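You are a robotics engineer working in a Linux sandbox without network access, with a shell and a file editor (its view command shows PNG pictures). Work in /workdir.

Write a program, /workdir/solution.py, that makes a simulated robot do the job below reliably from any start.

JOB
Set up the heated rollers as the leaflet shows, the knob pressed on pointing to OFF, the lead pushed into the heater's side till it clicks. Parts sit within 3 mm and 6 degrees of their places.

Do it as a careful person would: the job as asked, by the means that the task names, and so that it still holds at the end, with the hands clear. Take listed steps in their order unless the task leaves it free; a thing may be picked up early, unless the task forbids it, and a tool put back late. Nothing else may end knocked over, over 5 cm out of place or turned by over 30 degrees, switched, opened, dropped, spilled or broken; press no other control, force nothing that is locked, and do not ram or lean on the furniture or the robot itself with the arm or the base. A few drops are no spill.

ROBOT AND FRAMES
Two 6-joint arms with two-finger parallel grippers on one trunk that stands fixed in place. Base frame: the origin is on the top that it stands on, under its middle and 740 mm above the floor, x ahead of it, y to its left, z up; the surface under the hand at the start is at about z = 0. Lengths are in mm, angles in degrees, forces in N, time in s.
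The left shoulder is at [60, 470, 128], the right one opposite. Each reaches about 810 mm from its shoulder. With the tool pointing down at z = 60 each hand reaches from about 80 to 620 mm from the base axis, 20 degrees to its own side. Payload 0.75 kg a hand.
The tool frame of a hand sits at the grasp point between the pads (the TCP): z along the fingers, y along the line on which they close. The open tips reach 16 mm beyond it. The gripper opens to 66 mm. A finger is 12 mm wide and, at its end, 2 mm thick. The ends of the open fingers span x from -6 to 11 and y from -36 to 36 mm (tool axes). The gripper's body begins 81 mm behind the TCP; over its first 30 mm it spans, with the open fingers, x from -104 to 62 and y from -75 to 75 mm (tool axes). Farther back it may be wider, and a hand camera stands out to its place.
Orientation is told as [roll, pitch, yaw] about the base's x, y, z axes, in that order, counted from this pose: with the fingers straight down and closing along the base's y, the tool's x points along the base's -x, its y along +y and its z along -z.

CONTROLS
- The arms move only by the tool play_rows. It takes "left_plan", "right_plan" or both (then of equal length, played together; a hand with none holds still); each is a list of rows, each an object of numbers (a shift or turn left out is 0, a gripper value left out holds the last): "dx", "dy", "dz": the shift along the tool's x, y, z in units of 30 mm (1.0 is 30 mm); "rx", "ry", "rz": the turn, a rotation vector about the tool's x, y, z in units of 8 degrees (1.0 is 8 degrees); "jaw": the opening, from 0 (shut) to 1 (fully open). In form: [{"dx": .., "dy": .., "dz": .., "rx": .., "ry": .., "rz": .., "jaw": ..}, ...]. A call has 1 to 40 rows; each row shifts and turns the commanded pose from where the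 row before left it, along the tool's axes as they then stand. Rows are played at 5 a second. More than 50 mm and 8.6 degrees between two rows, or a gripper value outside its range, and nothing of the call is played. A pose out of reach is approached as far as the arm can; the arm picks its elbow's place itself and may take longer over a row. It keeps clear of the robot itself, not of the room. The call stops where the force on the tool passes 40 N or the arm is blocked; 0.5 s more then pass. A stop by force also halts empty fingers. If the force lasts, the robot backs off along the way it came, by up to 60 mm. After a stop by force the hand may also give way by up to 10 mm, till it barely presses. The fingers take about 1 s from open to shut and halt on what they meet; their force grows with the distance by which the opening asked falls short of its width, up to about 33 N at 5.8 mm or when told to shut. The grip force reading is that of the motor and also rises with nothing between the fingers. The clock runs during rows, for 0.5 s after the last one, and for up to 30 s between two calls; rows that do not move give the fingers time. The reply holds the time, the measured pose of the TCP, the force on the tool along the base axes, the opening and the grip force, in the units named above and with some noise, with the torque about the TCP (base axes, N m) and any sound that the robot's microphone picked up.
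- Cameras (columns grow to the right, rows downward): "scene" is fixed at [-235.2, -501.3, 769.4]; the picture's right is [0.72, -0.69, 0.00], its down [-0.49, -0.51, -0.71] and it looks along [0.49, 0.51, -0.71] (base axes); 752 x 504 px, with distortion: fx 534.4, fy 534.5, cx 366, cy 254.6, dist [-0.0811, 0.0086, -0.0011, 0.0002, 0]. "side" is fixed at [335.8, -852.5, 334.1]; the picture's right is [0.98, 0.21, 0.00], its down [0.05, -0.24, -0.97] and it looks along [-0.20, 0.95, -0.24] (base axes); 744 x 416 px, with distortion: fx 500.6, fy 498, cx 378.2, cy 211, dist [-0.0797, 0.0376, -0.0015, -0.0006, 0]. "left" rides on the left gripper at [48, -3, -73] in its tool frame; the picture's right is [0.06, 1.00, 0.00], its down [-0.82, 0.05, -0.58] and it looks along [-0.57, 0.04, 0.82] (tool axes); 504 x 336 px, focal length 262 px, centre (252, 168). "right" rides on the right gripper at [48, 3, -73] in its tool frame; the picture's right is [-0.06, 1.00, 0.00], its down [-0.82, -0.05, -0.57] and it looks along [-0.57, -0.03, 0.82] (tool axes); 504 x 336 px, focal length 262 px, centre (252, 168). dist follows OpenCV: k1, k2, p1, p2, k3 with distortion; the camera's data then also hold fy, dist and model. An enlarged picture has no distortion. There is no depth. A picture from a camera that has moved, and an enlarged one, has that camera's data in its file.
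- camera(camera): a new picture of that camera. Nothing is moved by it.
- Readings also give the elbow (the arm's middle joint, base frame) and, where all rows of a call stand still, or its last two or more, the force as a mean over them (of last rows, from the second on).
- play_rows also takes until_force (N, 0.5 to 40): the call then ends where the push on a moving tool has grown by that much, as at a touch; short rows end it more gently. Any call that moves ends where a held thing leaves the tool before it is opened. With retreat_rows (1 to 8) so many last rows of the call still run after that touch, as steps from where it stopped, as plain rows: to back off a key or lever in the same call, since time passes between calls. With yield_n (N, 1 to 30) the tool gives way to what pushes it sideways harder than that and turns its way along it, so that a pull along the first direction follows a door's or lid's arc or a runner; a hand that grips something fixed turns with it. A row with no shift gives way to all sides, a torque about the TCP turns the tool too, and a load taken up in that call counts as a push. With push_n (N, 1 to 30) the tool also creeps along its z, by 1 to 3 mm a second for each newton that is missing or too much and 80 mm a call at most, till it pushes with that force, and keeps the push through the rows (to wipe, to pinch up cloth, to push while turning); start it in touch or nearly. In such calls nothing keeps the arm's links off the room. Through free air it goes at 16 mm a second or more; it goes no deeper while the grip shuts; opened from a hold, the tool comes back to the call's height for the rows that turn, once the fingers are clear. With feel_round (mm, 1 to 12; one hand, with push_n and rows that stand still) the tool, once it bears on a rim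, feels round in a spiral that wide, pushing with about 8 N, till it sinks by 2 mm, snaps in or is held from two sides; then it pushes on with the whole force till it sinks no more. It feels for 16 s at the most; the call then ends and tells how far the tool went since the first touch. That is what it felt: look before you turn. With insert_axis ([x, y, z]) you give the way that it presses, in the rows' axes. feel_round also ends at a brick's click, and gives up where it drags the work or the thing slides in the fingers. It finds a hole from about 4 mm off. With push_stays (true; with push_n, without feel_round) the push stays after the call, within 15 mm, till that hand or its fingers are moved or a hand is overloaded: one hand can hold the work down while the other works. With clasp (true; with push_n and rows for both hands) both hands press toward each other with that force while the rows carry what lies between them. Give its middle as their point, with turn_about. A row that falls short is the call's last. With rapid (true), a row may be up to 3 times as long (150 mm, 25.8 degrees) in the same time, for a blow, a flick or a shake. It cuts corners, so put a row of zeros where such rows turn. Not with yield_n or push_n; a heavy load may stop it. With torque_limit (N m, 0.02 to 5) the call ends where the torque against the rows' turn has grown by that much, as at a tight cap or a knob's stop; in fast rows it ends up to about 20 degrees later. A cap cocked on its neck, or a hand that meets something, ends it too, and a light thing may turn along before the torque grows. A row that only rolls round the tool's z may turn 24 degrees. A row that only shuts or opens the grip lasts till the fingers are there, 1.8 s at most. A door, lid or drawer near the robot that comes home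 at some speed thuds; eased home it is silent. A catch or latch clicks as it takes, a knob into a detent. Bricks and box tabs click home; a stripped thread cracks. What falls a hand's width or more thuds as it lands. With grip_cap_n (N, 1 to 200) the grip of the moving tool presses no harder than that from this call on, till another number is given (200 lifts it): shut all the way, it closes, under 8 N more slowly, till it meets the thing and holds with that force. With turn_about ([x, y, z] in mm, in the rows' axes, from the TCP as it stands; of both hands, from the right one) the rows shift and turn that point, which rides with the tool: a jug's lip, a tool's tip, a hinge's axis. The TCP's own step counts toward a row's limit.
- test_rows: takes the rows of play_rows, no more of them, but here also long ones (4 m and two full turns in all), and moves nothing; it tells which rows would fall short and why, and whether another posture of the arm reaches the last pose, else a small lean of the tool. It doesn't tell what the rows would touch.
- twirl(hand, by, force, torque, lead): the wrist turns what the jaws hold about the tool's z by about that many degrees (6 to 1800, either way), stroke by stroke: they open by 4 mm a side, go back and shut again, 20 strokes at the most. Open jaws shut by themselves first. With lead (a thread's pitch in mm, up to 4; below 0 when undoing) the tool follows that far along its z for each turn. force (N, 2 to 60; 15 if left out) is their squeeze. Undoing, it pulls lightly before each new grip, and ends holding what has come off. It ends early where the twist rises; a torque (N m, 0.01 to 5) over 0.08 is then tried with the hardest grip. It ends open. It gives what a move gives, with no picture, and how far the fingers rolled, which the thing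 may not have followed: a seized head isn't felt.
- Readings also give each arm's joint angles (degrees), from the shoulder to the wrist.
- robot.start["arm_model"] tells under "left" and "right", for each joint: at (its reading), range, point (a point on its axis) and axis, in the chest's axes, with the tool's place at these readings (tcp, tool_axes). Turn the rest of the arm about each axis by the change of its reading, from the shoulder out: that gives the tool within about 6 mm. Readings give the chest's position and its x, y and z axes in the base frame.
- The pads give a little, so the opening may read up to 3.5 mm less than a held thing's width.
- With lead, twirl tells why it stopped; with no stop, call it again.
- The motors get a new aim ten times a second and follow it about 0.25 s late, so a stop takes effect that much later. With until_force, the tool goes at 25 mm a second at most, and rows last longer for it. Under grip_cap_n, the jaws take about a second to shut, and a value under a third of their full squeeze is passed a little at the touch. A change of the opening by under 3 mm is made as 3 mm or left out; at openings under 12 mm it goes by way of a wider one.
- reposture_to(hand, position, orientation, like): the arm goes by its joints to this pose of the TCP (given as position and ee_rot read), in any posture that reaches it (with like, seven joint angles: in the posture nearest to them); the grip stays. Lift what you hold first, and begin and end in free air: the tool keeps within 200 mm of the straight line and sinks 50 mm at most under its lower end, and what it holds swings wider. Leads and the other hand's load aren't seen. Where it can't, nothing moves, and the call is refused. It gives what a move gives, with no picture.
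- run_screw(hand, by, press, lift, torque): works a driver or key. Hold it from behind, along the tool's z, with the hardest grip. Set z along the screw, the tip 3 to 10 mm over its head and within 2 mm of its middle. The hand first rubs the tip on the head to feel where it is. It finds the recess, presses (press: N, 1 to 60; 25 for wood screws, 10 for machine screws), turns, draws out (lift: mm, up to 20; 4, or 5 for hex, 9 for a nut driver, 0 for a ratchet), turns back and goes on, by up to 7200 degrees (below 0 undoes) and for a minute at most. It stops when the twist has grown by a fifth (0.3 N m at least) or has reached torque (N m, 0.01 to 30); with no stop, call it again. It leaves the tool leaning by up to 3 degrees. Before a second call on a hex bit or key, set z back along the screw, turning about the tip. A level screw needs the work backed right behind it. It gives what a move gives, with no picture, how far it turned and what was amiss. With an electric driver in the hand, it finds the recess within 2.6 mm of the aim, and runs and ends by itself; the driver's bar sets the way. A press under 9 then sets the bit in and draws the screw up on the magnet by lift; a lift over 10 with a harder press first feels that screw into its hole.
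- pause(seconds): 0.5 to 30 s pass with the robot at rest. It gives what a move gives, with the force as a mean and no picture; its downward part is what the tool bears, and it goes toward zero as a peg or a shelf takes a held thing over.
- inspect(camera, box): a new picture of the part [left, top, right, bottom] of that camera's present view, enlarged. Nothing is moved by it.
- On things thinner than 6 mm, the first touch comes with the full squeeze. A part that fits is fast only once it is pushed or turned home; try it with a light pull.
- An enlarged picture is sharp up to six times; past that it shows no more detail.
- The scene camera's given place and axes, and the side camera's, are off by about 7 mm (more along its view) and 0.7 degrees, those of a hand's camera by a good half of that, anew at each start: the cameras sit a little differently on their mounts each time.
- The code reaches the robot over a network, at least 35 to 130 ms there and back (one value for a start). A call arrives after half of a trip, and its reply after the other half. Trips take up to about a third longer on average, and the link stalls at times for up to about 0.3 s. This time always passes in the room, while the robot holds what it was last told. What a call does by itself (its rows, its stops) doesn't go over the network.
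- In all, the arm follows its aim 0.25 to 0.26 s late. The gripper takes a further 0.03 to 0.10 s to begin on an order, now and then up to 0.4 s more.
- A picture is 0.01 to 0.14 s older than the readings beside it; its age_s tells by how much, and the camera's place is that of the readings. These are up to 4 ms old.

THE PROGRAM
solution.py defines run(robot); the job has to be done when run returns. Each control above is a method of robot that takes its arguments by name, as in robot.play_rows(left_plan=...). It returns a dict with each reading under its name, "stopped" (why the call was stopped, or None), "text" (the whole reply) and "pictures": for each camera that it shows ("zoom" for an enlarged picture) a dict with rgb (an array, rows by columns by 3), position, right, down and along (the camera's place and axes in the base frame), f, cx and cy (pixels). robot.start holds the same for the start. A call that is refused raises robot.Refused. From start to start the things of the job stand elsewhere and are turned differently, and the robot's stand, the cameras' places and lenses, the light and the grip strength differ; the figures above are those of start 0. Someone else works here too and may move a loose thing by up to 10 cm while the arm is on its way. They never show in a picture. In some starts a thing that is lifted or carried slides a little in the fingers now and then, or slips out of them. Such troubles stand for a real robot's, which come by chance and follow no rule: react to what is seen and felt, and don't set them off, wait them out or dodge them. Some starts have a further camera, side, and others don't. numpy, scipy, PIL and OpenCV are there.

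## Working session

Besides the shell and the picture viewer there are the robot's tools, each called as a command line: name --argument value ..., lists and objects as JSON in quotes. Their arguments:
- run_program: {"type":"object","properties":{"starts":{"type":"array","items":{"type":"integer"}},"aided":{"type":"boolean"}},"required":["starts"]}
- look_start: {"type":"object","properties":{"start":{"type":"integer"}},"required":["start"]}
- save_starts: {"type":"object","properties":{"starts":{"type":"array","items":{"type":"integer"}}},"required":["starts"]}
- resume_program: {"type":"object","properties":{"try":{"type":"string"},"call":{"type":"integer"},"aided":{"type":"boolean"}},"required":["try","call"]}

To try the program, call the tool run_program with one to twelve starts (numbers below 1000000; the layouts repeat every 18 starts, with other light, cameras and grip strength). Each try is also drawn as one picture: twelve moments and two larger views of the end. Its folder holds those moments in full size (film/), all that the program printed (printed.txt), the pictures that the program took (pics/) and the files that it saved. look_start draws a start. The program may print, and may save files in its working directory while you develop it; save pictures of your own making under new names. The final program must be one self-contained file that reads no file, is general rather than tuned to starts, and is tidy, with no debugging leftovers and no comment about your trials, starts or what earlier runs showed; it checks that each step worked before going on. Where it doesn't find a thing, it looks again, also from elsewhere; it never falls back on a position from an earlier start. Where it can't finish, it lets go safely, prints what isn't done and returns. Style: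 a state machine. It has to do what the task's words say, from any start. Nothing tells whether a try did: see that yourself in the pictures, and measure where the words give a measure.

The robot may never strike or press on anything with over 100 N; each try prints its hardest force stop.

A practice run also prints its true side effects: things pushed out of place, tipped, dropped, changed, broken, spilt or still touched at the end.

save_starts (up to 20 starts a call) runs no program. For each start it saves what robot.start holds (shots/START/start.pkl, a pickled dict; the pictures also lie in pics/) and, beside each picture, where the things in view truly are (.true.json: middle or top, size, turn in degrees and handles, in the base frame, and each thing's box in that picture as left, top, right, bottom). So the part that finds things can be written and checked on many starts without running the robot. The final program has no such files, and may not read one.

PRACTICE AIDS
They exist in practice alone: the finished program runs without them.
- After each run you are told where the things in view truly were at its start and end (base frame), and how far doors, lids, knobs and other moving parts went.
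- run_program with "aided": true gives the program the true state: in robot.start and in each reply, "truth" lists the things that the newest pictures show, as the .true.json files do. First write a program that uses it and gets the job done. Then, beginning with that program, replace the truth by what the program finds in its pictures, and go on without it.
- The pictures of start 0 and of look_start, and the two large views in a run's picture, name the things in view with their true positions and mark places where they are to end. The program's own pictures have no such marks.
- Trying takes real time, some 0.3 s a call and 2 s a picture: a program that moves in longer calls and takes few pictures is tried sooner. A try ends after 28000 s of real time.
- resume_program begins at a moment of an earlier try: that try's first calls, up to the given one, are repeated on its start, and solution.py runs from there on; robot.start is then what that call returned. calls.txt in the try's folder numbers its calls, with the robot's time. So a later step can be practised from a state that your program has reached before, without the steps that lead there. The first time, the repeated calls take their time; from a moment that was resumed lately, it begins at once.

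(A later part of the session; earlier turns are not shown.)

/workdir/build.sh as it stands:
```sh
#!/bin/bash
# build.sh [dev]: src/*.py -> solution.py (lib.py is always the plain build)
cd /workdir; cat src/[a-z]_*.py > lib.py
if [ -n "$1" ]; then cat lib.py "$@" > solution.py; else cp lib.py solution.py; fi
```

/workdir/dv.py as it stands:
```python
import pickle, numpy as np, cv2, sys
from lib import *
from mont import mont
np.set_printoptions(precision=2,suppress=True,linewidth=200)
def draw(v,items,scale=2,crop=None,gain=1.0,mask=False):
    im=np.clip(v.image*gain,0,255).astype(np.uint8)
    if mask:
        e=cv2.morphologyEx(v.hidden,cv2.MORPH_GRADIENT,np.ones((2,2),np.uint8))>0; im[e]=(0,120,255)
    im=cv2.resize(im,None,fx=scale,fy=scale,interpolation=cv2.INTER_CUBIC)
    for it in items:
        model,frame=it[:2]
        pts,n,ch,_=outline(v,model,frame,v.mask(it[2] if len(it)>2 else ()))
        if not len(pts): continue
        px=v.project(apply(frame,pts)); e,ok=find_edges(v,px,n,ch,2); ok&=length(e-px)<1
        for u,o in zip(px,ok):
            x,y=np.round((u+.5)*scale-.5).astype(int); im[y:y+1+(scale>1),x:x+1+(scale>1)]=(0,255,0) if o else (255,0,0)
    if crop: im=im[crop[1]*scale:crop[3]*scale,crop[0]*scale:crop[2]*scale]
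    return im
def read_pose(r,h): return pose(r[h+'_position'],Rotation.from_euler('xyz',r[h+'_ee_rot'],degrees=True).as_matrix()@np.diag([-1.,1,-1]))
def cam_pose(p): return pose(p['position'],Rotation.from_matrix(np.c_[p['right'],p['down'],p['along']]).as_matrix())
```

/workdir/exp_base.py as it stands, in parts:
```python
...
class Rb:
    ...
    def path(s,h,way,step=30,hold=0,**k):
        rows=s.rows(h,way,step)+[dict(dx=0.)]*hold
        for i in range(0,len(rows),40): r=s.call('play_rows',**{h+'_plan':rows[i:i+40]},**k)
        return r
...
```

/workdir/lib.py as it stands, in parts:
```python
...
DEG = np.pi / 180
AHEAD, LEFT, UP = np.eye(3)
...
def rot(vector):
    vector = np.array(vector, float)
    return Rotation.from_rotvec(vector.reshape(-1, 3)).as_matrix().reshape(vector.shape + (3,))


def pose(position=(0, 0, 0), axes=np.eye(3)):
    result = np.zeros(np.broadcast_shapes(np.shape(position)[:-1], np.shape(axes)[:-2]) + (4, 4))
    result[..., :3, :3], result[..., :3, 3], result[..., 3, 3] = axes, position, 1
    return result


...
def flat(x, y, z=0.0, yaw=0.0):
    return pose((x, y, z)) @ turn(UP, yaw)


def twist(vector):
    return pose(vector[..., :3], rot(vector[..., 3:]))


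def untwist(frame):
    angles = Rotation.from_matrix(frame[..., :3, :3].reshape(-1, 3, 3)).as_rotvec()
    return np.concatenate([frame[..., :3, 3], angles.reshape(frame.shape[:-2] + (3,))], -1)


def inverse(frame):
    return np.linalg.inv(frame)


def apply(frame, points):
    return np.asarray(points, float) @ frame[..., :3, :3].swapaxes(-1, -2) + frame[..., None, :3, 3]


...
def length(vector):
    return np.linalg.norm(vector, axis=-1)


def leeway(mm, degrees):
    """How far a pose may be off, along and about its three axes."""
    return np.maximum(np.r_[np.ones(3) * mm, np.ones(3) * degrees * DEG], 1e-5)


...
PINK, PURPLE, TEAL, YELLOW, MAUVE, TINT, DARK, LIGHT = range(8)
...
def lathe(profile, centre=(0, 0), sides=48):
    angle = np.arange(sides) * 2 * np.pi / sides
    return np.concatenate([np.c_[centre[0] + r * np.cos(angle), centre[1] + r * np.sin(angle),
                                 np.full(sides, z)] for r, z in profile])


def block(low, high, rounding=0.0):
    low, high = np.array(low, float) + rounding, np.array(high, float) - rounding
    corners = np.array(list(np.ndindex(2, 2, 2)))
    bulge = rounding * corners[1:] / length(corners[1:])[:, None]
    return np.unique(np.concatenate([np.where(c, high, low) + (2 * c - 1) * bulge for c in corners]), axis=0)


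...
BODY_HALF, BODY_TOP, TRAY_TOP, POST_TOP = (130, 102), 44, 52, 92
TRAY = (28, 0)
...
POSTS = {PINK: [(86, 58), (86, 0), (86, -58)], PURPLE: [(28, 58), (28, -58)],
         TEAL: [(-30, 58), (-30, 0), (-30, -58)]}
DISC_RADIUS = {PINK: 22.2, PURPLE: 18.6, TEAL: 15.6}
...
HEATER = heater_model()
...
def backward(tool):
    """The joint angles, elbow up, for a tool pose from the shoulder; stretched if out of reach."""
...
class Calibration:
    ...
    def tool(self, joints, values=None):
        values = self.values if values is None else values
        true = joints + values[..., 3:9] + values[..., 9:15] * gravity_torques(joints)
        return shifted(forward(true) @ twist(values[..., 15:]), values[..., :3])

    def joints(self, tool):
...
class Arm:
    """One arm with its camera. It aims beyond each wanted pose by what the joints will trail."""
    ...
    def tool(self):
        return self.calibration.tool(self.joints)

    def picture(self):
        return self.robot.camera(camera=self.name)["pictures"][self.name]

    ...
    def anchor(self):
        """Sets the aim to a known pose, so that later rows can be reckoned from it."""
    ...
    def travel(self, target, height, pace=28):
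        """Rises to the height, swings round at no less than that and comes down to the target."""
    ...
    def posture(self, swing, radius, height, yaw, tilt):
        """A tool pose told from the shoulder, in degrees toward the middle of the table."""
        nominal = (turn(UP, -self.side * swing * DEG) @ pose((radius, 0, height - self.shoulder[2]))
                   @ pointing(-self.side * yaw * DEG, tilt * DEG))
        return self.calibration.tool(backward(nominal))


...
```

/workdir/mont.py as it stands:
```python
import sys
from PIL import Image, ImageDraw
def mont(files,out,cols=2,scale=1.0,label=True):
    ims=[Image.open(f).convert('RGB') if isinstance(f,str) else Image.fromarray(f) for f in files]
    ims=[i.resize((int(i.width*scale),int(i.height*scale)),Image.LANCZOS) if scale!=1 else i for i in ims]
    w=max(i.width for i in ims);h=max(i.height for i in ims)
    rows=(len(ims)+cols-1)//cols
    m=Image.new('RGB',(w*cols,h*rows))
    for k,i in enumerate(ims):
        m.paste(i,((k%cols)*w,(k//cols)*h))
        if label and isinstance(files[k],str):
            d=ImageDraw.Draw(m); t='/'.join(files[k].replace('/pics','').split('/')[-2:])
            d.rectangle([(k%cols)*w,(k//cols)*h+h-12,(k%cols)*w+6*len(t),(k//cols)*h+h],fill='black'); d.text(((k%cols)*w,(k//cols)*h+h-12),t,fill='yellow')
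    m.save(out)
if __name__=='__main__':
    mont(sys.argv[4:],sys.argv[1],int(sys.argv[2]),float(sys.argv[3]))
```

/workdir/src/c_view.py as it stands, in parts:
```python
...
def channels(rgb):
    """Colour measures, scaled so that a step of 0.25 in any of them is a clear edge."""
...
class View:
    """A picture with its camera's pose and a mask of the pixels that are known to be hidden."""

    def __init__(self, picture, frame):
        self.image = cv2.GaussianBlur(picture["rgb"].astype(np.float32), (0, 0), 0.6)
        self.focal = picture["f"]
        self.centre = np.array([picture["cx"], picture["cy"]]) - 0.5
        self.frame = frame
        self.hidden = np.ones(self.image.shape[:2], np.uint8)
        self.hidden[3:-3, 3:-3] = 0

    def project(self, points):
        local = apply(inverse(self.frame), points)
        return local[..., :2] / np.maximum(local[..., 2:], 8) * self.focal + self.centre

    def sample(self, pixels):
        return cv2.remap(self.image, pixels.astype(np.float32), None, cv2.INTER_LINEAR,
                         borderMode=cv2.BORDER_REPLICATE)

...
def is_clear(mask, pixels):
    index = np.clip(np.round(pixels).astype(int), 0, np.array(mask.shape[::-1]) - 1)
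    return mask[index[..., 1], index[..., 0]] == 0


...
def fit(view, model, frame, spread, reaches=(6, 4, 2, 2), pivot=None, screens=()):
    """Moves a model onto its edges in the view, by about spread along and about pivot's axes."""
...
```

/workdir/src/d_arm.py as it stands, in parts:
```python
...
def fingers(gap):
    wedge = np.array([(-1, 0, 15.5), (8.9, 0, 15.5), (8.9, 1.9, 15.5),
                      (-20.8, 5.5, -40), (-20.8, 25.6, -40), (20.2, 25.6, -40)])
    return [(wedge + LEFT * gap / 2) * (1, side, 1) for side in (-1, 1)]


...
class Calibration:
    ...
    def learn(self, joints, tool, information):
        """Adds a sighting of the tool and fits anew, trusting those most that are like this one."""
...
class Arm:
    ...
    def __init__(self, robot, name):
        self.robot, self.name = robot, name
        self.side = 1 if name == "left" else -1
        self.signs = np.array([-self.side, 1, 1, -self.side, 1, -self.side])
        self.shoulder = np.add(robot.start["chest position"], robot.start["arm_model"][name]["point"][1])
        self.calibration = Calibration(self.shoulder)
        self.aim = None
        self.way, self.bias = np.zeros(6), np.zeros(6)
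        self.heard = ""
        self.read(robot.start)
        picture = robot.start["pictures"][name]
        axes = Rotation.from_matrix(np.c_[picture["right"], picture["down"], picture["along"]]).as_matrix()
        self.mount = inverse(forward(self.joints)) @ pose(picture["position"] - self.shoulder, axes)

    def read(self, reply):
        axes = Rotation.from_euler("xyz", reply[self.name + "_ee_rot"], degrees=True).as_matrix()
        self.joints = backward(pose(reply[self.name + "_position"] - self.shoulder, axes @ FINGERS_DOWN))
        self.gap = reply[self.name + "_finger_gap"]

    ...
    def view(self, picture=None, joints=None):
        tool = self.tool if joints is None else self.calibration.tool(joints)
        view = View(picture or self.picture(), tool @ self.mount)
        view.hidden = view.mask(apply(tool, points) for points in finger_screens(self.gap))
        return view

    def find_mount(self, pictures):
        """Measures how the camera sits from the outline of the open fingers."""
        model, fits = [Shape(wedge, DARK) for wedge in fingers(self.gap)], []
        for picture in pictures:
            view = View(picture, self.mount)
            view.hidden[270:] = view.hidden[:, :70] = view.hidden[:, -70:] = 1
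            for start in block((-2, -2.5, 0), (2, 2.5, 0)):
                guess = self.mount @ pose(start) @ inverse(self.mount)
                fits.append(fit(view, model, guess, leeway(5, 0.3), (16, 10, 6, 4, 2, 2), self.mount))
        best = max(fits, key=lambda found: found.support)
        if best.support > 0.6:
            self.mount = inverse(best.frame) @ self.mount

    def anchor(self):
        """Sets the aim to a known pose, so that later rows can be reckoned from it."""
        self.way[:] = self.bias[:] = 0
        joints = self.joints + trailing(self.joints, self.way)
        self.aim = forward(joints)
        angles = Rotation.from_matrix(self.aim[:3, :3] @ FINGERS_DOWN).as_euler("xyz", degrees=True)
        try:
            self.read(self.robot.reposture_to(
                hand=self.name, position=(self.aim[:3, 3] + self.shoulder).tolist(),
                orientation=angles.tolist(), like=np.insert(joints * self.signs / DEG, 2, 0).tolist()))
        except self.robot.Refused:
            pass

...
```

```bash
cd /workdir && cat > dev.py <<'E'


# ================================================================ development logging
import pickle as _pickle, traceback as _tb
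_LOG = []
class _Proxy:
    def __init__(s, r): s._r = r; s.start = r.start; s.Refused = r.Refused; s.n = 0; s.truth = r.start.get('truth'); s.time = 0
    def __getattr__(s, name):
        def call(**k):
            try: rep = getattr(s._r, name)(**k)
            except s._r.Refused as e:
                _LOG.append(dict(k='refused', name=name, args=k, text=str(e))); raise
            s.n += 1; s.truth = rep.get('truth', s.truth); s.time = rep.get('time', s.time)
            _LOG.append(dict(k='call', n=s.n, name=name, args=k, reply=rep)); return rep
        return call
_follow = Arm.follow
def _f(s, path, free=True, *a, **k):
    q0, b0 = s.joints.copy(), s.bias.copy()
    try: return _follow(s, path, free, *a, **k)
    finally: _LOG.append(dict(k='follow', n=s.robot.n, arm=s.name, q0=q0, path=np.array(path), q=s.joints.copy(), way=s.way.copy(), bias=b0, aim=backward(s.aim), free=free, tool=s.tool, want=s.calibration.tool(path[-1])))
Arm.follow = _f
def _wrap(fn):
    def run(robot):
        try: fn(_Proxy(robot))
        except Exception: print(_tb.format_exc()[-900:])
        finally: _pickle.dump((robot.start, _LOG), open('log.pkl', 'wb'))
    return run
E
cat > exp1.py <<'E'
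SURVEY=[(60,400,260,0,10),(55,360,300,-45,-15),(85,220,300,0,-15),(65,290,300,90,-15),(45,290,300,45,-15),(25,360,300,45,-15),(15,220,300,0,-15)]
def _main(robot):
    A=[Arm(robot,h) for h in('right','left')]
    for a in A: a.anchor()
    A[1].travel(A[1].posture(5,240,260,0,0),230)
    for a in A:
        for s in SURVEY:
            a.travel(a.posture(*s),230); a.picture()
        a.travel(a.posture(5,240,260,0,0),230)
run=_wrap(_main)
E
./build.sh dev.py exp1.py
```

```text
(no output)
```

run_program --starts '[0,1,3,5,8,10,11,14]' --aided true

```text
start 0: the program ran to its end; ended at 62 s after 33 calls; force stops 0; side effects: none; picture: runs/009_start0/film.png
truly, at the start (base frame, mm): large heated roller middle [442.0, -233.0, 31.0], turned -61.0 degrees; large heated roller middle [315.0, -348.0, 31.0], turned 55.0 degrees; large heated roller middle [297.0, -241.0, 31.0], turned 76.0 degrees; medium heated roller middle [83.0, -237.0, 31.0], turned 108.0 degrees; medium heated roller middle [273.0, -180.0, 31.0], turned -72.0 degrees; small heated roller middle [177.0, -142.0, 31.0], turned -103.0 degrees; small heated roller middle [467.0, -165.0, 31.0], turned -106.0 degrees; small heated roller middle [352.0, -272.0, 31.0], turned 88.0 degrees; pin cup middle [365.0, -208.0, 25.0], turned -98.0 degrees; clear cover middle [314.0, 233.0, 53.0], turned -98.0 degrees; heat knob middle [134.0, 179.0, 9.0], turned 162.0 degrees; lead connector middle [232.0, -252.0, 8.0], turned 9.0 degrees; roller heater middle [353.0, -30.0, 46.0], turned -90.0 degrees; heater lead middle [411.0, -396.0, 3.0]; roller leaflet middle [632.0, -10.0, 133.0], turned -90.0 degrees; wide-tooth comb middle [334.0, -492.0, 19.0], turned -90.0 degrees
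truly, at the end (base frame, mm): large heated roller middle [442.0, -233.0, 31.0], turned -61.0 degrees; large heated roller middle [315.0, -348.0, 31.0], turned 55.0 degrees; large heated roller middle [297.0, -241.0, 31.0], turned 76.0 degrees; medium heated roller middle [83.0, -237.0, 31.0], turned 108.0 degrees; medium heated roller middle [273.0, -180.0, 31.0], turned -72.0 degrees; small heated roller middle [177.0, -142.0, 31.0], turned -103.0 degrees; small heated roller middle [467.0, -165.0, 31.0], turned -106.0 degrees; small heated roller middle [352.0, -272.0, 31.0], turned 88.0 degrees; pin cup middle [365.0, -208.0, 25.0], turned -98.0 degrees; clear cover middle [314.0, 233.0, 53.0], turned -98.0 degrees; heat knob middle [134.0, 179.0, 9.0], turned 162.0 degrees; lead connector middle [232.0, -252.0, 8.0], turned 9.0 degrees; wide-tooth comb middle [334.0, -492.0, 19.0], turned -90.0 degrees; dripper nozzle middle [278.0, -552.0, 22.0], turned 90.0 degrees; wooden rest middle [333.0, -515.0, 8.0], turned -90.0 degrees; heater lead middle [411.0, -396.0, 3.0]

start 1: the program ran to its end; ended at 62 s after 33 calls; force stops 0; side effects: none; picture: runs/009_start1/film.png
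truly, at the start (base frame, mm): large heated roller middle [131.0, -71.0, 31.0], turned -153.0 degrees; large heated roller middle [261.0, -243.0, 31.0], turned 100.0 degrees; large heated roller middle [142.0, -181.0, 31.0], turned 0.0 degrees; medium heated roller middle [389.0, -230.0, 31.0], turned 91.0 degrees; medium heated roller middle [80.0, -246.0, 31.0], turned 74.0 degrees; small heated roller middle [334.0, -170.0, 31.0], turned -86.0 degrees; small heated roller middle [343.0, -329.0, 31.0], turned 71.0 degrees; small heated roller middle [353.0, -128.0, 31.0], turned 90.0 degrees; pin cup middle [435.0, -132.0, 25.0], turned -63.0 degrees; clear cover middle [284.0, 333.0, 53.0], turned 168.0 degrees; heat knob middle [91.0, -6.0, 9.0], turned -14.0 degrees; lead connector middle [51.0, -146.0, 8.0], turned 1.0 degrees; roller heater middle [303.0, 20.0, 46.0], turned -90.0 degrees; mains plug middle [475.0, -294.0, 21.0], turned -89.0 degrees; roller leaflet middle [582.0, 40.0, 133.0], turned -90.0 degrees; heater lead middle [210.0, -314.0, 3.0]
truly, at the end (base frame, mm): large heated roller middle [131.0, -71.0, 31.0], turned -153.0 degrees; large heated roller middle [261.0, -243.0, 31.0], turned 100.0 degrees; large heated roller middle [142.0, -181.0, 31.0], turned 0.0 degrees; medium heated roller middle [389.0, -230.0, 31.0], turned 91.0 degrees; medium heated roller middle [80.0, -246.0, 31.0], turned 74.0 degrees; small heated roller middle [334.0, -170.0, 31.0], turned -86.0 degrees; small heated roller middle [343.0, -329.0, 31.0], turned 71.0 degrees; small heated roller middle [353.0, -128.0, 31.0], turned 90.0 degrees; pin cup middle [435.0, -132.0, 25.0], turned -63.0 degrees; clear cover middle [284.0, 333.0, 53.0], turned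 168.0 degrees; heat knob middle [91.0, -6.0, 9.0], turned -14.0 degrees; lead connector middle [51.0, -146.0, 8.0], turned 1.0 degrees; wide-tooth comb middle [284.0, -442.0, 19.0], turned -90.0 degrees; coconut oil bottle middle [328.0, -580.0, 54.0], turned -90.0 degrees; dripper nozzle middle [228.0, -502.0, 22.0], turned 90.0 degrees; wooden rest middle [283.0, -465.0, 8.0], turned -90.0 degrees

start 3: the program ran to its end; ended at 60 s after 33 calls; force stops 0; side effects: none; picture: runs/009_start3/film.png
truly, at the start (base frame, mm): large heated roller middle [380.0, -112.0, 31.0], turned -115.0 degrees; large heated roller middle [315.0, -179.0, 31.0], turned 93.0 degrees; large heated roller middle [131.0, 62.0, 31.0], turned -30.0 degrees; medium heated roller middle [391.0, -185.0, 31.0], turned 110.0 degrees; medium heated roller middle [80.0, -145.0, 31.0], turned 99.0 degrees; small heated roller middle [107.0, -43.0, 31.0], turned 179.0 degrees; small heated roller middle [459.0, -198.0, 31.0], turned 87.0 degrees; small heated roller middle [511.0, -156.0, 31.0], turned 149.0 degrees; pin cup middle [112.0, 231.0, 25.0], turned 119.0 degrees; clear cover middle [382.0, 294.0, 53.0], turned 89.0 degrees; heat knob middle [188.0, 262.0, 9.0], turned -160.0 degrees; lead connector middle [298.0, -93.0, 8.0], turned -5.0 degrees; roller heater middle [353.0, 70.0, 46.0], turned -90.0 degrees; heater lead middle [436.0, -276.0, 3.0]; roller leaflet middle [618.0, 161.0, 133.0], turned -93.0 degrees; wide-tooth comb middle [334.0, -392.0, 19.0], turned -90.0 degrees
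truly, at the end (base frame, mm): large heated roller middle [380.0, -112.0, 31.0], turned -115.0 degrees; large heated roller middle [315.0, -179.0, 31.0], turned 93.0 degrees; large heated roller middle [131.0, 62.0, 31.0], turned -30.0 degrees; medium heated roller middle [391.0, -185.0, 31.0], turned 110.0 degrees; medium heated roller middle [80.0, -145.0, 31.0], turned 99.0 degrees; small heated roller middle [107.0, -43.0, 31.0], turned 179.0 degrees; small heated roller middle [459.0, -198.0, 31.0], turned 87.0 degrees; small heated roller middle [511.0, -156.0, 31.0], turned 149.0 degrees; pin cup middle [112.0, 231.0, 25.0], turned 119.0 degrees; clear cover middle [382.0, 294.0, 53.0], turned 89.0 degrees; heat knob middle [188.0, 262.0, 9.0], turned -160.0 degrees; lead connector middle [298.0, -93.0, 8.0], turned -5.0 degrees; dripper nozzle middle [278.0, -452.0, 22.0], turned 90.0 degrees; coconut oil bottle middle [378.0, -530.0, 54.0], turned -90.0 degrees; wide-tooth comb middle [334.0, -392.0, 19.0], turned -90.0 degrees; oil cap middle [278.0, -535.0, 22.0], turned 90.0 degrees

start 5: the program ran to its end; ended at 59 s after 33 calls; force stops 0; side effects: none; picture: runs/009_start5/film.png
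truly, at the start (base frame, mm): large heated roller middle [358.0, -187.0, 31.0], turned 141.0 degrees; large heated roller middle [435.0, -177.0, 31.0], turned -98.0 degrees; large heated roller middle [310.0, -277.0, 31.0], turned 98.0 degrees; medium heated roller middle [430.0, -264.0, 31.0], turned 83.0 degrees; medium heated roller middle [116.0, -284.0, 31.0], turned 155.0 degrees; small heated roller middle [138.0, -213.0, 31.0], turned -145.0 degrees; small heated roller middle [222.0, -205.0, 31.0], turned 18.0 degrees; small heated roller middle [274.0, -216.0, 31.0], turned 24.0 degrees; pin cup middle [124.0, -83.0, 25.0], turned -73.0 degrees; clear cover middle [306.0, 219.0, 53.0], turned -92.0 degrees; heat knob middle [124.0, 7.0, 9.0], turned 38.0 degrees; lead connector middle [178.0, -318.0, 8.0], turned 17.0 degrees; roller heater middle [303.0, -30.0, 46.0], turned -90.0 degrees; roller leaflet middle [582.0, -10.0, 133.0], turned -90.0 degrees; heater lead middle [364.0, -411.0, 3.0]; wide-tooth comb middle [284.0, -492.0, 19.0], turned -90.0 degrees
truly, at the end (base frame, mm): large heated roller middle [358.0, -187.0, 31.0], turned 141.0 degrees; large heated roller middle [435.0, -177.0, 31.0], turned -98.0 degrees; large heated roller middle [310.0, -277.0, 31.0], turned 98.0 degrees; medium heated roller middle [430.0, -264.0, 31.0], turned 83.0 degrees; medium heated roller middle [116.0, -284.0, 31.0], turned 155.0 degrees; small heated roller middle [138.0, -213.0, 31.0], turned -145.0 degrees; small heated roller middle [222.0, -205.0, 31.0], turned 18.0 degrees; small heated roller middle [274.0, -216.0, 31.0], turned 24.0 degrees; pin cup middle [124.0, -83.0, 25.0], turned -73.0 degrees; clear cover middle [306.0, 219.0,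 53.0], turned -92.0 degrees; heat knob middle [124.0, 7.0, 9.0], turned 38.0 degrees; lead connector middle [178.0, -318.0, 8.0], turned 17.0 degrees; wide-tooth comb middle [284.0, -492.0, 19.0], turned -90.0 degrees; wooden rest middle [283.0, -515.0, 8.0], turned -90.0 degrees; heater lead middle [364.0, -411.0, 3.0]; dripper nozzle middle [228.0, -552.0, 22.0], turned 90.0 degrees

start 8: the program ran to its end; ended at 59 s after 33 calls; force stops 0; side effects: none; picture: runs/009_start8/film.png
truly, at the start (base frame, mm): large heated roller middle [470.0, -150.0, 31.0], turned -39.0 degrees; large heated roller middle [91.0, -286.0, 31.0], turned -6.0 degrees; large heated roller middle [165.0, -177.0, 31.0], turned -174.0 degrees; medium heated roller middle [318.0, -195.0, 31.0], turned 61.0 degrees; medium heated roller middle [188.0, -250.0, 31.0], turned 116.0 degrees; small heated roller middle [409.0, -191.0, 31.0], turned 130.0 degrees; small heated roller middle [468.0, -313.0, 31.0], turned 105.0 degrees; small heated roller middle [265.0, -251.0, 31.0], turned 174.0 degrees; pin cup middle [123.0, -41.0, 25.0], turned 125.0 degrees; clear cover middle [199.0, 279.0, 53.0], turned -132.0 degrees; heat knob middle [131.0, 26.0, 9.0], turned -133.0 degrees; lead connector middle [89.0, -218.0, 8.0], turned 5.0 degrees; roller heater middle [353.0, 20.0, 46.0], turned -90.0 degrees; heater lead middle [310.0, -315.0, 4.0]; wide-tooth comb middle [334.0, -442.0, 19.0], turned -90.0 degrees; mains plug middle [523.0, -333.0, 21.0], turned -85.0 degrees
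truly, at the end (base frame, mm): large heated roller middle [470.0, -150.0, 31.0], turned -39.0 degrees; large heated roller middle [91.0, -286.0, 31.0], turned -6.0 degrees; large heated roller middle [165.0, -177.0, 31.0], turned -174.0 degrees; medium heated roller middle [318.0, -195.0, 31.0], turned 61.0 degrees; medium heated roller middle [188.0, -250.0, 31.0], turned 116.0 degrees; small heated roller middle [409.0, -191.0, 31.0], turned 130.0 degrees; small heated roller middle [468.0, -313.0, 31.0], turned 105.0 degrees; small heated roller middle [265.0, -251.0, 31.0], turned 174.0 degrees; pin cup middle [123.0, -41.0, 25.0], turned 125.0 degrees; clear cover middle [199.0, 279.0, 53.0], turned -132.0 degrees; heat knob middle [131.0, 26.0, 9.0], turned -133.0 degrees; lead connector middle [89.0, -218.0, 8.0], turned 5.0 degrees; wide-tooth comb middle [334.0, -442.0, 19.0], turned -90.0 degrees; dripper nozzle middle [278.0, -502.0, 22.0], turned 90.0 degrees; wooden rest middle [333.0, -465.0, 8.0], turned -90.0 degrees; coconut oil bottle middle [378.0, -580.0, 54.0], turned -90.0 degrees

start 10: the program ran to its end; ended at 59 s after 33 calls; force stops 0; side effects: none; picture: runs/009_start10/film.png
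truly, at the start (base frame, mm): large heated roller middle [503.0, -65.0, 31.0], turned 44.0 degrees; large heated roller middle [91.0, 40.0, 31.0], turned 137.0 degrees; large heated roller middle [299.0, -73.0, 31.0], turned 111.0 degrees; medium heated roller middle [423.0, -84.0, 31.0], turned 123.0 degrees; medium heated roller middle [267.0, -146.0, 31.0], turned 7.0 degrees; small heated roller middle [351.0, -15.0, 31.0], turned 7.0 degrees; small heated roller middle [350.0, -216.0, 31.0], turned 60.0 degrees; small heated roller middle [174.0, -251.0, 31.0], turned -9.0 degrees; pin cup middle [172.0, 24.0, 25.0], turned 31.0 degrees; clear cover middle [368.0, 338.0, 53.0], turned -87.0 degrees; heat knob middle [99.0, 166.0, 9.0], turned -55.0 degrees; lead connector middle [213.0, -68.0, 8.0], turned 5.0 degrees; roller heater middle [353.0, 120.0, 46.0], turned -90.0 degrees; heater lead middle [381.0, -224.0, 3.0]; wide-tooth comb middle [334.0, -342.0, 19.0], turned -90.0 degrees; wooden rest middle [333.0, -365.0, 8.0], turned -90.0 degrees
truly, at the end (base frame, mm): large heated roller middle [503.0, -65.0, 31.0], turned 44.0 degrees; large heated roller middle [91.0, 40.0, 31.0], turned 137.0 degrees; large heated roller middle [299.0, -73.0, 31.0], turned 111.0 degrees; medium heated roller middle [423.0, -84.0, 31.0], turned 123.0 degrees; medium heated roller middle [267.0, -146.0, 31.0], turned 7.0 degrees; small heated roller middle [351.0, -15.0, 31.0], turned 7.0 degrees; small heated roller middle [350.0, -216.0, 31.0], turned 60.0 degrees; small heated roller middle [174.0, -251.0, 31.0], turned -9.0 degrees; pin cup middle [172.0, 24.0, 25.0], turned 31.0 degrees; clear cover middle [368.0, 338.0, 53.0], turned -87.0 degrees; heat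 knob middle [99.0, 166.0, 9.0], turned -55.0 degrees; lead connector middle [213.0, -68.0, 8.0], turned 5.0 degrees; coconut oil bottle middle [378.0, -480.0, 54.0], turned -90.0 degrees; oil cap middle [278.0, -485.0, 22.0], turned 90.0 degrees; dripper nozzle middle [278.0, -402.0, 22.0], turned 90.0 degrees; wide-tooth comb middle [334.0, -342.0, 19.0], turned -90.0 degrees

start 11: the program ran to its end; ended at 58 s after 33 calls; force stops 0; side effects: none; picture: runs/009_start11/film.png
truly, at the start (base frame, mm): large heated roller middle [388.0, -46.0, 31.0], turned 133.0 degrees; large heated roller middle [325.0, -200.0, 31.0], turned 81.0 degrees; large heated roller middle [154.0, 102.0, 31.0], turned 102.0 degrees; medium heated roller middle [111.0, 18.0, 31.0], turned 168.0 degrees; medium heated roller middle [166.0, 40.0, 31.0], turned -108.0 degrees; small heated roller middle [162.0, -17.0, 31.0], turned -89.0 degrees; small heated roller middle [456.0, -149.0, 31.0], turned 86.0 degrees; small heated roller middle [379.0, -117.0, 31.0], turned 31.0 degrees; pin cup middle [318.0, -72.0, 25.0], turned 75.0 degrees; clear cover middle [387.0, 433.0, 53.0], turned -160.0 degrees; heat knob middle [141.0, 251.0, 9.0], turned -105.0 degrees; lead connector middle [231.0, -89.0, 8.0], turned 1.0 degrees; roller heater middle [353.0, 120.0, 46.0], turned -90.0 degrees; heater lead middle [389.0, -255.0, 3.0]; wide-tooth comb middle [334.0, -342.0, 19.0], turned -90.0 degrees; wooden rest middle [333.0, -365.0, 8.0], turned -90.0 degrees
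truly, at the end (base frame, mm): large heated roller middle [388.0, -46.0, 31.0], turned 133.0 degrees; large heated roller middle [325.0, -200.0, 31.0], turned 81.0 degrees; large heated roller middle [154.0, 102.0, 31.0], turned 102.0 degrees; medium heated roller middle [111.0, 18.0, 31.0], turned 168.0 degrees; medium heated roller middle [166.0, 40.0, 31.0], turned -108.0 degrees; small heated roller middle [162.0, -17.0, 31.0], turned -89.0 degrees; small heated roller middle [456.0, -149.0, 31.0], turned 86.0 degrees; small heated roller middle [379.0, -117.0, 31.0], turned 31.0 degrees; pin cup middle [318.0, -72.0, 25.0], turned 75.0 degrees; clear cover middle [387.0, 433.0, 53.0], turned -160.0 degrees; heat knob middle [141.0, 251.0, 9.0], turned -105.0 degrees; lead connector middle [231.0, -89.0, 8.0], turned 1.0 degrees; coconut oil bottle middle [378.0, -480.0, 54.0], turned -90.0 degrees; oil cap middle [278.0, -485.0, 22.0], turned 90.0 degrees; dripper nozzle middle [278.0, -402.0, 22.0], turned 90.0 degrees; wide-tooth comb middle [334.0, -342.0, 19.0], turned -90.0 degrees

start 14: the program ran to its end; ended at 60 s after 33 calls; force stops 0; side effects: none; picture: runs/009_start14/film.png
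truly, at the start (base frame, mm): large heated roller middle [413.0, -174.0, 31.0], turned -99.0 degrees; large heated roller middle [342.0, -326.0, 31.0], turned 92.0 degrees; large heated roller middle [285.0, -245.0, 31.0], turned 97.0 degrees; medium heated roller middle [470.0, -155.0, 31.0], turned 81.0 degrees; medium heated roller middle [192.0, -304.0, 31.0], turned -137.0 degrees; small heated roller middle [363.0, -385.0, 31.0], turned -179.0 degrees; small heated roller middle [536.0, -230.0, 31.0], turned 88.0 degrees; small heated roller middle [83.0, -92.0, 31.0], turned -102.0 degrees; pin cup middle [180.0, -67.0, 25.0], turned 62.0 degrees; clear cover middle [343.0, 321.0, 53.0], turned -159.0 degrees; heat knob middle [143.0, -1.0, 9.0], turned 59.0 degrees; lead connector middle [103.0, -204.0, 8.0], turned 3.0 degrees; roller heater middle [353.0, 20.0, 46.0], turned -90.0 degrees; heater lead middle [327.0, -342.0, 3.0]; roller leaflet middle [619.0, 145.0, 133.0], turned -89.0 degrees; wide-tooth comb middle [333.0, -442.0, 19.0], turned -90.0 degrees
truly, at the end (base frame, mm): large heated roller middle [413.0, -174.0, 31.0], turned -99.0 degrees; large heated roller middle [342.0, -326.0, 31.0], turned 92.0 degrees; large heated roller middle [285.0, -245.0, 31.0], turned 97.0 degrees; medium heated roller middle [470.0, -155.0, 31.0], turned 81.0 degrees; medium heated roller middle [192.0, -304.0, 31.0], turned -137.0 degrees; small heated roller middle [363.0, -385.0, 31.0], turned -179.0 degrees; small heated roller middle [536.0, -230.0, 31.0], turned 88.0 degrees; small heated roller middle [83.0, -92.0, 31.0], turned -102.0 degrees; pin cup middle [180.0, -67.0, 25.0], turned 62.0 degrees; clear cover middle [343.0, 321.0, 53.0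], turned -159.0 degrees; heat knob middle [143.0, -1.0, 9.0], turned 59.0 degrees; lead connector middle [103.0, -204.0, 8.0], turned 3.0 degrees; wide-tooth comb middle [333.0, -442.0, 19.0], turned -90.0 degrees; dripper nozzle middle [278.0, -502.0, 22.0], turned 90.0 degrees; wooden rest middle [333.0, -465.0, 8.0], turned -90.0 degrees; coconut oil bottle middle [378.0, -580.0, 54.0], turned -90.0 degrees
```

```bash
ls /workdir/runs
```

```text
002_start7
003_start7
004_start0
004_start13
004_start15
004_start2
005_start13
005_start2
005_start7
006_start4
007_start2
007_start7
008_start7
009_start0
009_start1
009_start10
009_start11
009_start14
009_start3
009_start5
009_start8
```

```bash
cd /workdir && cat >> dv.py <<'E'
NAMES={'large heated roller':'large roller','medium heated roller':'medium roller','small heated roller':'small roller','pin cup':'pin cup','heat knob':'knob','clear cover':'cover','lead connector':'lead'}
class Fake:
    def __init__(s,st): s.start=st
def load(run): return pickle.load(open(f'runs/{run}/log.pkl','rb'))
def shots(L):
    last=None
    for e in L:
        if e['k']!='call': continue
        if 'time' in e['reply']: last=e['reply']
        if e['name']=='camera': h=e['args']['camera']; yield h,e['reply']['pictures'][h],last,e
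def layout(s):
    import json,glob; T={}
    for f in glob.glob(f'shots/{s%18}/pics/*.true.json'):
        for t in json.load(open(f))['things']: T[t['name'],tuple(t['centre'])]=t
    return list(T.values())
E
python3 -c "
from dv import *
st,L=load('009_start10'); mont([p['rgb'] for h,p,r,e in shots(L)],'v/m.png',4,.75)
for e in L:
    if e['k']=='follow': print((e['path'][-1]-e['q'])/DEG,e['bias']/DEG,e['way'],untwist(inverse(e['want'])@e['tool'])[:3])
"
```

```text
[ 0.21 -0.26 -0.06  0.    0.22  0.21] [0. 0. 0. 0. 0. 0.] [ 1. -1.  1. -1.  1.  1.] [-1.19 -0.88  1.4 ]
[ 0.05 -0.06 -0.15 -0.11  0.22  0.06] [0. 0. 0. 0. 0. 0.] [ 1. -1.  1.  1. -1. -1.] [-0.22  0.02  1.26]
[-0.01  0.35 -0.37  0.37  0.26  0.06] [ 0.03 -0.03 -0.08 -0.05  0.11  0.03] [-1.  1. -1.  1.  1.  1.] [ 0.07 -1.31 -0.19]
[-0.39 -0.26  0.17  0.08 -0.11 -0.05] [ 0.01  0.16 -0.22  0.16  0.18  0.05] [ 1. -1.  1. -1.  1. -1.] [-0.85  1.25 -0.02]
[ 0.19 -0.07  0.32  0.02 -0.22  0.16] [-0.19 -0.05 -0.03  0.12  0.04 -0.  ] [-1.  1. -1. -1. -1. -1.] [ 1.25 -0.19 -1.01]
[-0.13  0.15 -0.26 -0.1   0.04 -0.09] [-0.   -0.06  0.15  0.07 -0.09  0.08] [-1.  1. -1.  1.  1.  1.] [-0.07  1.26  0.5 ]
[ 0.06  0.04 -0.07  0.2  -0.07 -0.05] [-0.07  0.04 -0.06 -0.01 -0.02 -0.  ] [-1.  1. -1. -1.  1. -1.] [ 1.05 -0.42  0.18]
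[ 0.15  0.01 -0.12 -0.26  0.01  0.13] [-0.    0.04 -0.06  0.1  -0.05 -0.02] [-1. -1.  1.  1.  1.  1.] [0.11 0.23 0.55]
[-0.16 -0.27  0.39  0.3  -0.02 -0.13] [ 0.08  0.02 -0.09 -0.08 -0.02  0.05] [-1. -1.  1. -1. -1.  1.] [-1.69 -0.37 -0.9 ]
[-0.06  0.17 -0.06  0.13 -0.   -0.17] [ 0.1  -0.13 -0.03  0.    0.11  0.1 ] [-1.  1. -1. -1. -1.  1.] [ 0.44 -0.   -0.89]
[-0.02  0.13 -0.24 -0.39  0.06 -0.11] [ 0.02  0.02 -0.05  0.06  0.05 -0.03] [ 1.  1. -1. -1.  1. -1.] [-0.49  1.38  0.39]
[ 0.17 -0.08  0.13  0.22  0.05  0.07] [ 0.    0.07 -0.15 -0.16  0.06 -0.07] [-1. -1.  1.  1.  1.  1.] [-0.65 -1.34 -0.38]
[-0.25 -0.05  0.09 -0.02  0.12  0.13] [ 0.09 -0.   -0.01  0.03  0.05 -0.  ] [ 1.  1. -1.  1. -1.  1.] [1.24 0.76 0.13]
[ 0.17 -0.    0.16 -0.07 -0.24  0.01] [-0.08 -0.03  0.04  0.    0.09  0.06] [ 1.  1. -1. -1.  1. -1.] [ 0.1  -0.76 -0.91]
[-0.1   0.04 -0.01 -0.1  -0.08 -0.15] [ 0.04 -0.01  0.1  -0.03 -0.08  0.04] [ 1.  1. -1.  1.  1.  1.] [ 1.01  0.38 -0.04]
[-0.15  0.15 -0.4   0.29  0.34 -0.02] [-0.03  0.01  0.04 -0.07 -0.08 -0.05] [ 1. -1.  1. -1.  1. -1.] [-0.14 -0.33  1.41]
[ 0.16  0.06  0.07 -0.3  -0.23  0.33] [-0.09  0.08 -0.18  0.11  0.13 -0.04] [ 1. -1.  1.  1. -1. -1.] [ 0.72  0.36 -0.6 ]
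```

View /workdir/v/m.png

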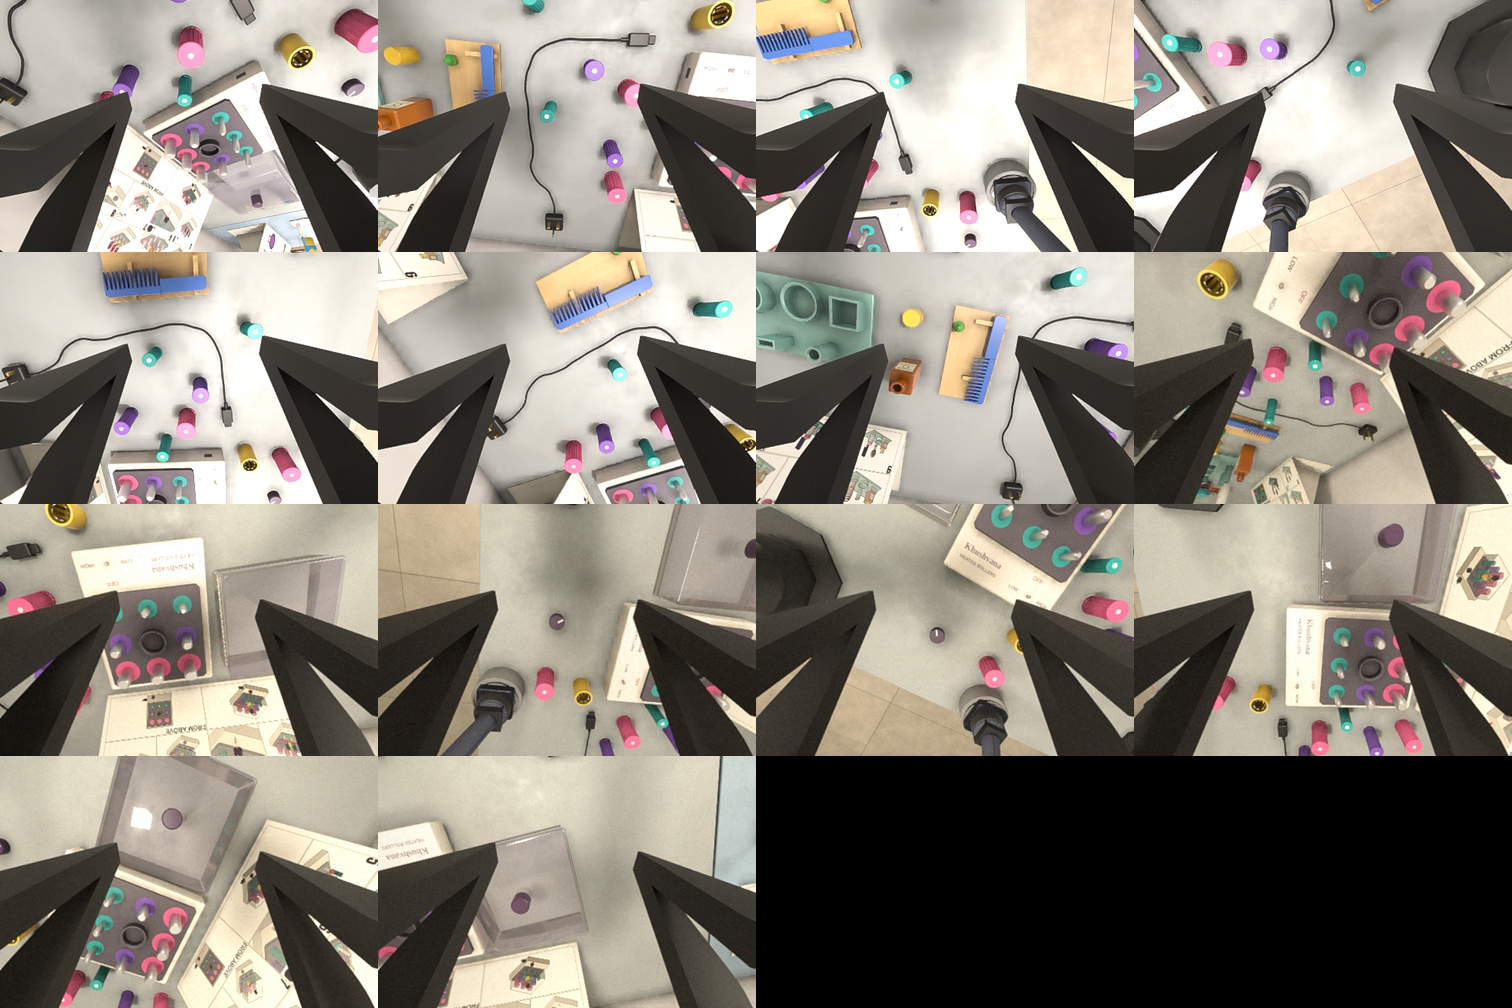

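```bash
cd /workdir && cat > src/e_find.py <<'E'
# ---------------------------------------------------------------- finding things in a view

ON_TABLE = leeway((10, 10, 1.5), (0.5, 0.5, 20))


def ground(view, height, step, extent=480):
    """The view as seen from above on a level plane: its points, channels and visible cells."""
    ticks = np.arange(-extent, extent, step)
    points = np.stack(np.meshgrid(ticks + view.frame[0, 3], ticks + view.frame[1, 3], height), -1)[:, :, 0]
    pixels = view.project(points)
    return points, channels(view.sample(pixels)), is_clear(view.hidden, pixels)


def has_colour(levels, colour):
    pink, purple, teal, yellow = np.moveaxis(levels[..., :4], -1, 0)
    if colour == PINK:
        return (pink > 0.35) & (pink > purple) & (purple > 0)
    if colour == PURPLE:
        return (purple > 0.45) & (purple > pink) & (pink > 0)
    if colour == TEAL:
        return (teal > 0.3) & (abs(purple) < 0.4)
    return (yellow > 0.6) & (pink < 0.65)


def ring_mean(image, inner, outer):
    """The mean of the image over a ring round each cell; the radii are in cells."""
    ticks = np.arange(-int(outer), int(outer) + 1)
    radius = np.hypot(*np.meshgrid(ticks, ticks))
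    kernel = ((radius >= inner) & (radius <= outer)).astype(np.float32)
    return cv2.filter2D(image.astype(np.float32), -1, kernel / kernel.sum())


def find_heater(view):
    """The heater's pose as fitted in a view whose own pose is only roughly known, or None."""
    step, half = 4, 24
    points, levels, clear = ground(view, TRAY_TOP, step)
    discs = np.dstack([ring_mean(has_colour(levels, colour) & clear, 0, DISC_RADIUS[colour] / step)
                       for colour in POSTS])
    guesses = []
    for yaw in np.arange(0, 360, 6) * DEG:
        pattern = np.zeros((2 * half + 1, 2 * half + 1, 3), np.float32)
        for colour, places in POSTS.items():
            cells = np.round(np.subtract(places, TRAY) @ rot(UP * yaw)[:2, :2].T / step).astype(int) + half
            pattern[cells[:, 1], cells[:, 0], colour] = 1
        _, score, _, (column, row) = cv2.minMaxLoc(cv2.matchTemplate(discs, pattern, cv2.TM_CCORR))
        guesses.append((score, flat(*points[row + half, column + half, :2], 0, yaw) @ inverse(flat(*TRAY))))
    guesses.sort(key=lambda guess: -guess[0])
    for score, frame in guesses[:3]:
        if score > 2:
            found = fit(view, HEATER, frame, leeway(30, 6), (8, 6, 4, 3, 2, 2), view.frame)
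            if found.support > 0.7 and found.count > 200:
                return found
    return None


E
python3 - <<'E'
import re
s=open('/workdir/src/d_arm.py').read()
s=s.replace('''    def anchor(self):''','''    def learn(self, joints, view, found, heater):
        """Improves the calibration with a fit, about the camera, of the heater at a known pose."""
        axes, place = self.mount[:3, :3].T, self.mount[:3, 3]
        to_camera = np.block([[axes, axes @ np.cross(place, np.eye(3))], [np.zeros((3, 3)), axes]])
        self.calibration.learn(joints, heater @ inverse(found.frame) @ view.frame @ inverse(self.mount),
                               to_camera.T @ found.information @ to_camera)
        view.frame = self.calibration.tool(joints) @ self.mount

    def anchor(self):''')
s=s.replace("view = View(picture or self.picture(), tool @ self.mount)","view = View(picture or self.picture(), tool @ self.mount, self.balance)")
s=s.replace('''        self.heard = ""
''','''        self.balance = np.ones(3, np.float32)
        self.heard = ""
''')
s=s.replace('''    def find_mount(self, pictures):
        """Measures how the camera sits from the outline of the open fingers."""
''','''    def adjust_camera(self, pictures):
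        """Measures the camera's colour cast, and how it sits from the outline of the open fingers."""
        colours = np.concatenate([picture["rgb"][:100:4, ::4].reshape(-1, 3) for picture in pictures]) + 1.0
        colours = colours[colours.max(1) < 250]
        self.balance = np.median(colours.mean(1)[:, None] / colours, 0).clip(0.85, 1.18).astype(np.float32)
''')
s=s.replace("view = View(picture, self.mount)\n","view = View(picture, self.mount, self.balance)\n")
open('/workdir/src/d_arm.py','w').write(s)
s=open('/workdir/src/c_view.py').read()
s=s.replace("def __init__(self, picture, frame):","def __init__(self, picture, frame, balance):").replace("(0, 0), 0.6)","(0, 0), 0.6) * balance")
open('/workdir/src/c_view.py','w').write(s)
E
./build.sh; cat > t5.py <<'E'
from dv import *
import time
OUT={}
for s in (0,1,3,5,8,10,11,14):
    st,L=load(f'009_start{s}'); T=layout(s); H=np.array([t['centre'] for t in T if t['name']=='roller heater'][0])*[1,1,0]; VV=[]
    for h in('right','left'):
        t0=time.time(); a=Arm(Fake(st),h); S=[]
        for hh,p,r,e in shots(L):
            if hh==h: a.read(r); S.append((p,a.joints))
        m0=a.mount.copy(); a.adjust_camera([p for p,q in S]); o=[]; t1=time.time()
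        for p,q in S:
            v=a.view(p,q); f=find_heater(v)
            if f: a.learn(q,v,f,np.eye(4)); o.append((round(float(f.support),2),f.count,round(float(length(f.frame[:3,3])),1)))
            else: o.append(None)
        print(s,h,(a.mount-m0)[:3,3].round(1),o,(a.calibration.values[:3]+H-a.shoulder).round(0),round(t1-t0,1),round(time.time()-t1,1))
        VV+=[a.view(p,q) for p,q in S]
    OUT[s]=(VV,[(NAMES[t['name']],flat(*(t['centre']-H)[:2],0,t['yaw']*DEG)) for t in T if t['name'] in NAMES])
pickle.dump(OUT,open('v/survey.pkl','wb'))
m=a.mount; d=np.array([.1,.2,.3,.001,.002,-.001]); axes, place = m[:3, :3].T, m[:3, 3]
print(untwist(inverse(m)@twist(d)@m),np.block([[axes, axes @ np.cross(place, np.eye(3))], [np.zeros((3, 3)), axes]])@d)
E
python3 t5.py
```

```text
0 right [-8.2 -2.1  3.2] [(0.98, 396, 327.9), (0.98, 212, 1.0), None, (0.94, 209, 5.9), (0.83, 292, 2.4), (0.84, 249, 1.3), None] [ 5.  8. -2.] 0.3 2.4
0 left [ 0.2 -1.3 -1.8] [(0.89, 297, 356.5), None, None, None, (0.74, 208, 14.7), (0.73, 203, 3.3), None] [-9. -2. -0.] 0.3 2.3
1 right [ 1.  -0.5  0.4] [(0.85, 329, 304.6), None, None, None, (0.86, 258, 17.9), None, None] [ 2.  1. -1.] 0.3 2.4
1 left [  5.   -0.2 -10. ] [(0.85, 340, 302.0), (0.91, 234, 1.0), None, (0.82, 254, 1.3), (0.75, 258, 1.4), None, None] [ 2. -1. -1.] 0.3 2.4
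3 right [1.9 3.2 1.1] [(0.83, 270, 367.7), None, None, None, (0.82, 220, 12.6), None, None] [-10.  -0.  -1.] 0.3 2.5
3 left [-2.1  1.4  0.7] [(0.9, 365, 337.1), (0.92, 230, 5.6), None, (0.94, 231, 5.4), (0.78, 260, 2.0), (0.77, 246, 0.7), None] [ 6. -7. -2.] 0.3 2.3
5 right [1.6 0.2 7.6] [(0.9, 376, 322.5), (0.98, 259, 2.7), None, None, (0.87, 299, 0.4), (0.87, 208, 1.2), None] [11. -5. -2.] 0.3 2.4
5 left [ 5.9 -2.2  0.6] [(0.76, 264, 293.3), None, None, (0.73, 219, 9.7), (0.77, 217, 2.9), None, None] [ 3. -1. -2.] 0.3 2.2
8 right [ 1.8  1.6 -7.4] [(0.83, 269, 356.5), None, None, None, (0.8, 235, 7.9), (0.83, 217, 2.6), None] [-0.  3. -0.] 0.2 2.1
8 left [-2.2 -5.7  5.9] [(0.89, 311, 373.2), (0.96, 207, 4.9), None, None, (0.75, 233, 3.3), (0.7, 218, 3.6), None] [ 4.  2. -0.] 0.3 2.0
10 right [ 1.  -2.5 -0.9] [(0.8, 245, 363.8), None, None, None, None, None, None] [-10.   7.  -0.] 0.2 2.1
10 left [-0.6  0.2  5.8] [(0.91, 367, 355.4), (0.94, 327, 2.5), None, (0.97, 229, 3.4), (0.9, 266, 1.7), (0.76, 245, 1.5), None] [ 4. -4. -2.] 0.3 2.1
11 right [ 4.9 -1.7 -5.8] [(0.79, 240, 349.0), None, None, None, None, None, None] [-16.   3.  -2.] 0.2 2.3
11 left [ 4.  -1.4 -1.1] [(0.87, 348, 386.0), (0.93, 338, 0.9), None, None, (0.89, 203, 3.5), (0.76, 243, 1.6), None] [ 1.  1. -2.] 0.3 2.2
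14 right [-0.3  3.9 -1. ] [(0.92, 312, 356.3), None, None, None, (0.85, 266, 3.7), None, None] [-7. -4. -0.] 0.3 2.3
14 left [3.7 0.6 0.7] [(0.92, 344, 345.0), None, None, None, (0.8, 250, 6.4), None, None] [-4.  2. -1.] 0.3 2.2
[ 0.22 -0.06  0.2   0.   -0.   -0.  ] [ 0.22 -0.06  0.2   0.   -0.   -0.  ]
```

```bash
cd /workdir && cat > t6.py <<'E'
from dv import *
OUT=pickle.load(open('v/survey.pkl','rb')); ims=[]
for name,z,e in(('knob',18,30),('lead',16,45),('pin cup',50,35),('cover',84,150)):
  for rank in(0,1):
    for s,(VV,T) in OUT.items():
        F=[f for n,f in T if n==name][0]; c=F[:3,3]+UP*z
        P=apply(F,lathe([(e*.5,z)]))
        v=sorted(VV,key=lambda v:length(v.frame[:3,3]-c)-900*is_clear(v.hidden,v.project(P)).mean())[rank]
        u=v.project([c])[0]; r=e*262/apply(inverse(v.frame),[c])[0,2]; g=np.linspace(-r,r,186)
        ims.append(cv2.remap(np.clip(v.image,0,255).astype(np.uint8),(np.dstack(np.meshgrid(g,g))+u).astype(np.float32),None,cv2.INTER_CUBIC))
mont(ims,'v/m.png',8)
E
python3 t6.py
```

```text
(no output)
```

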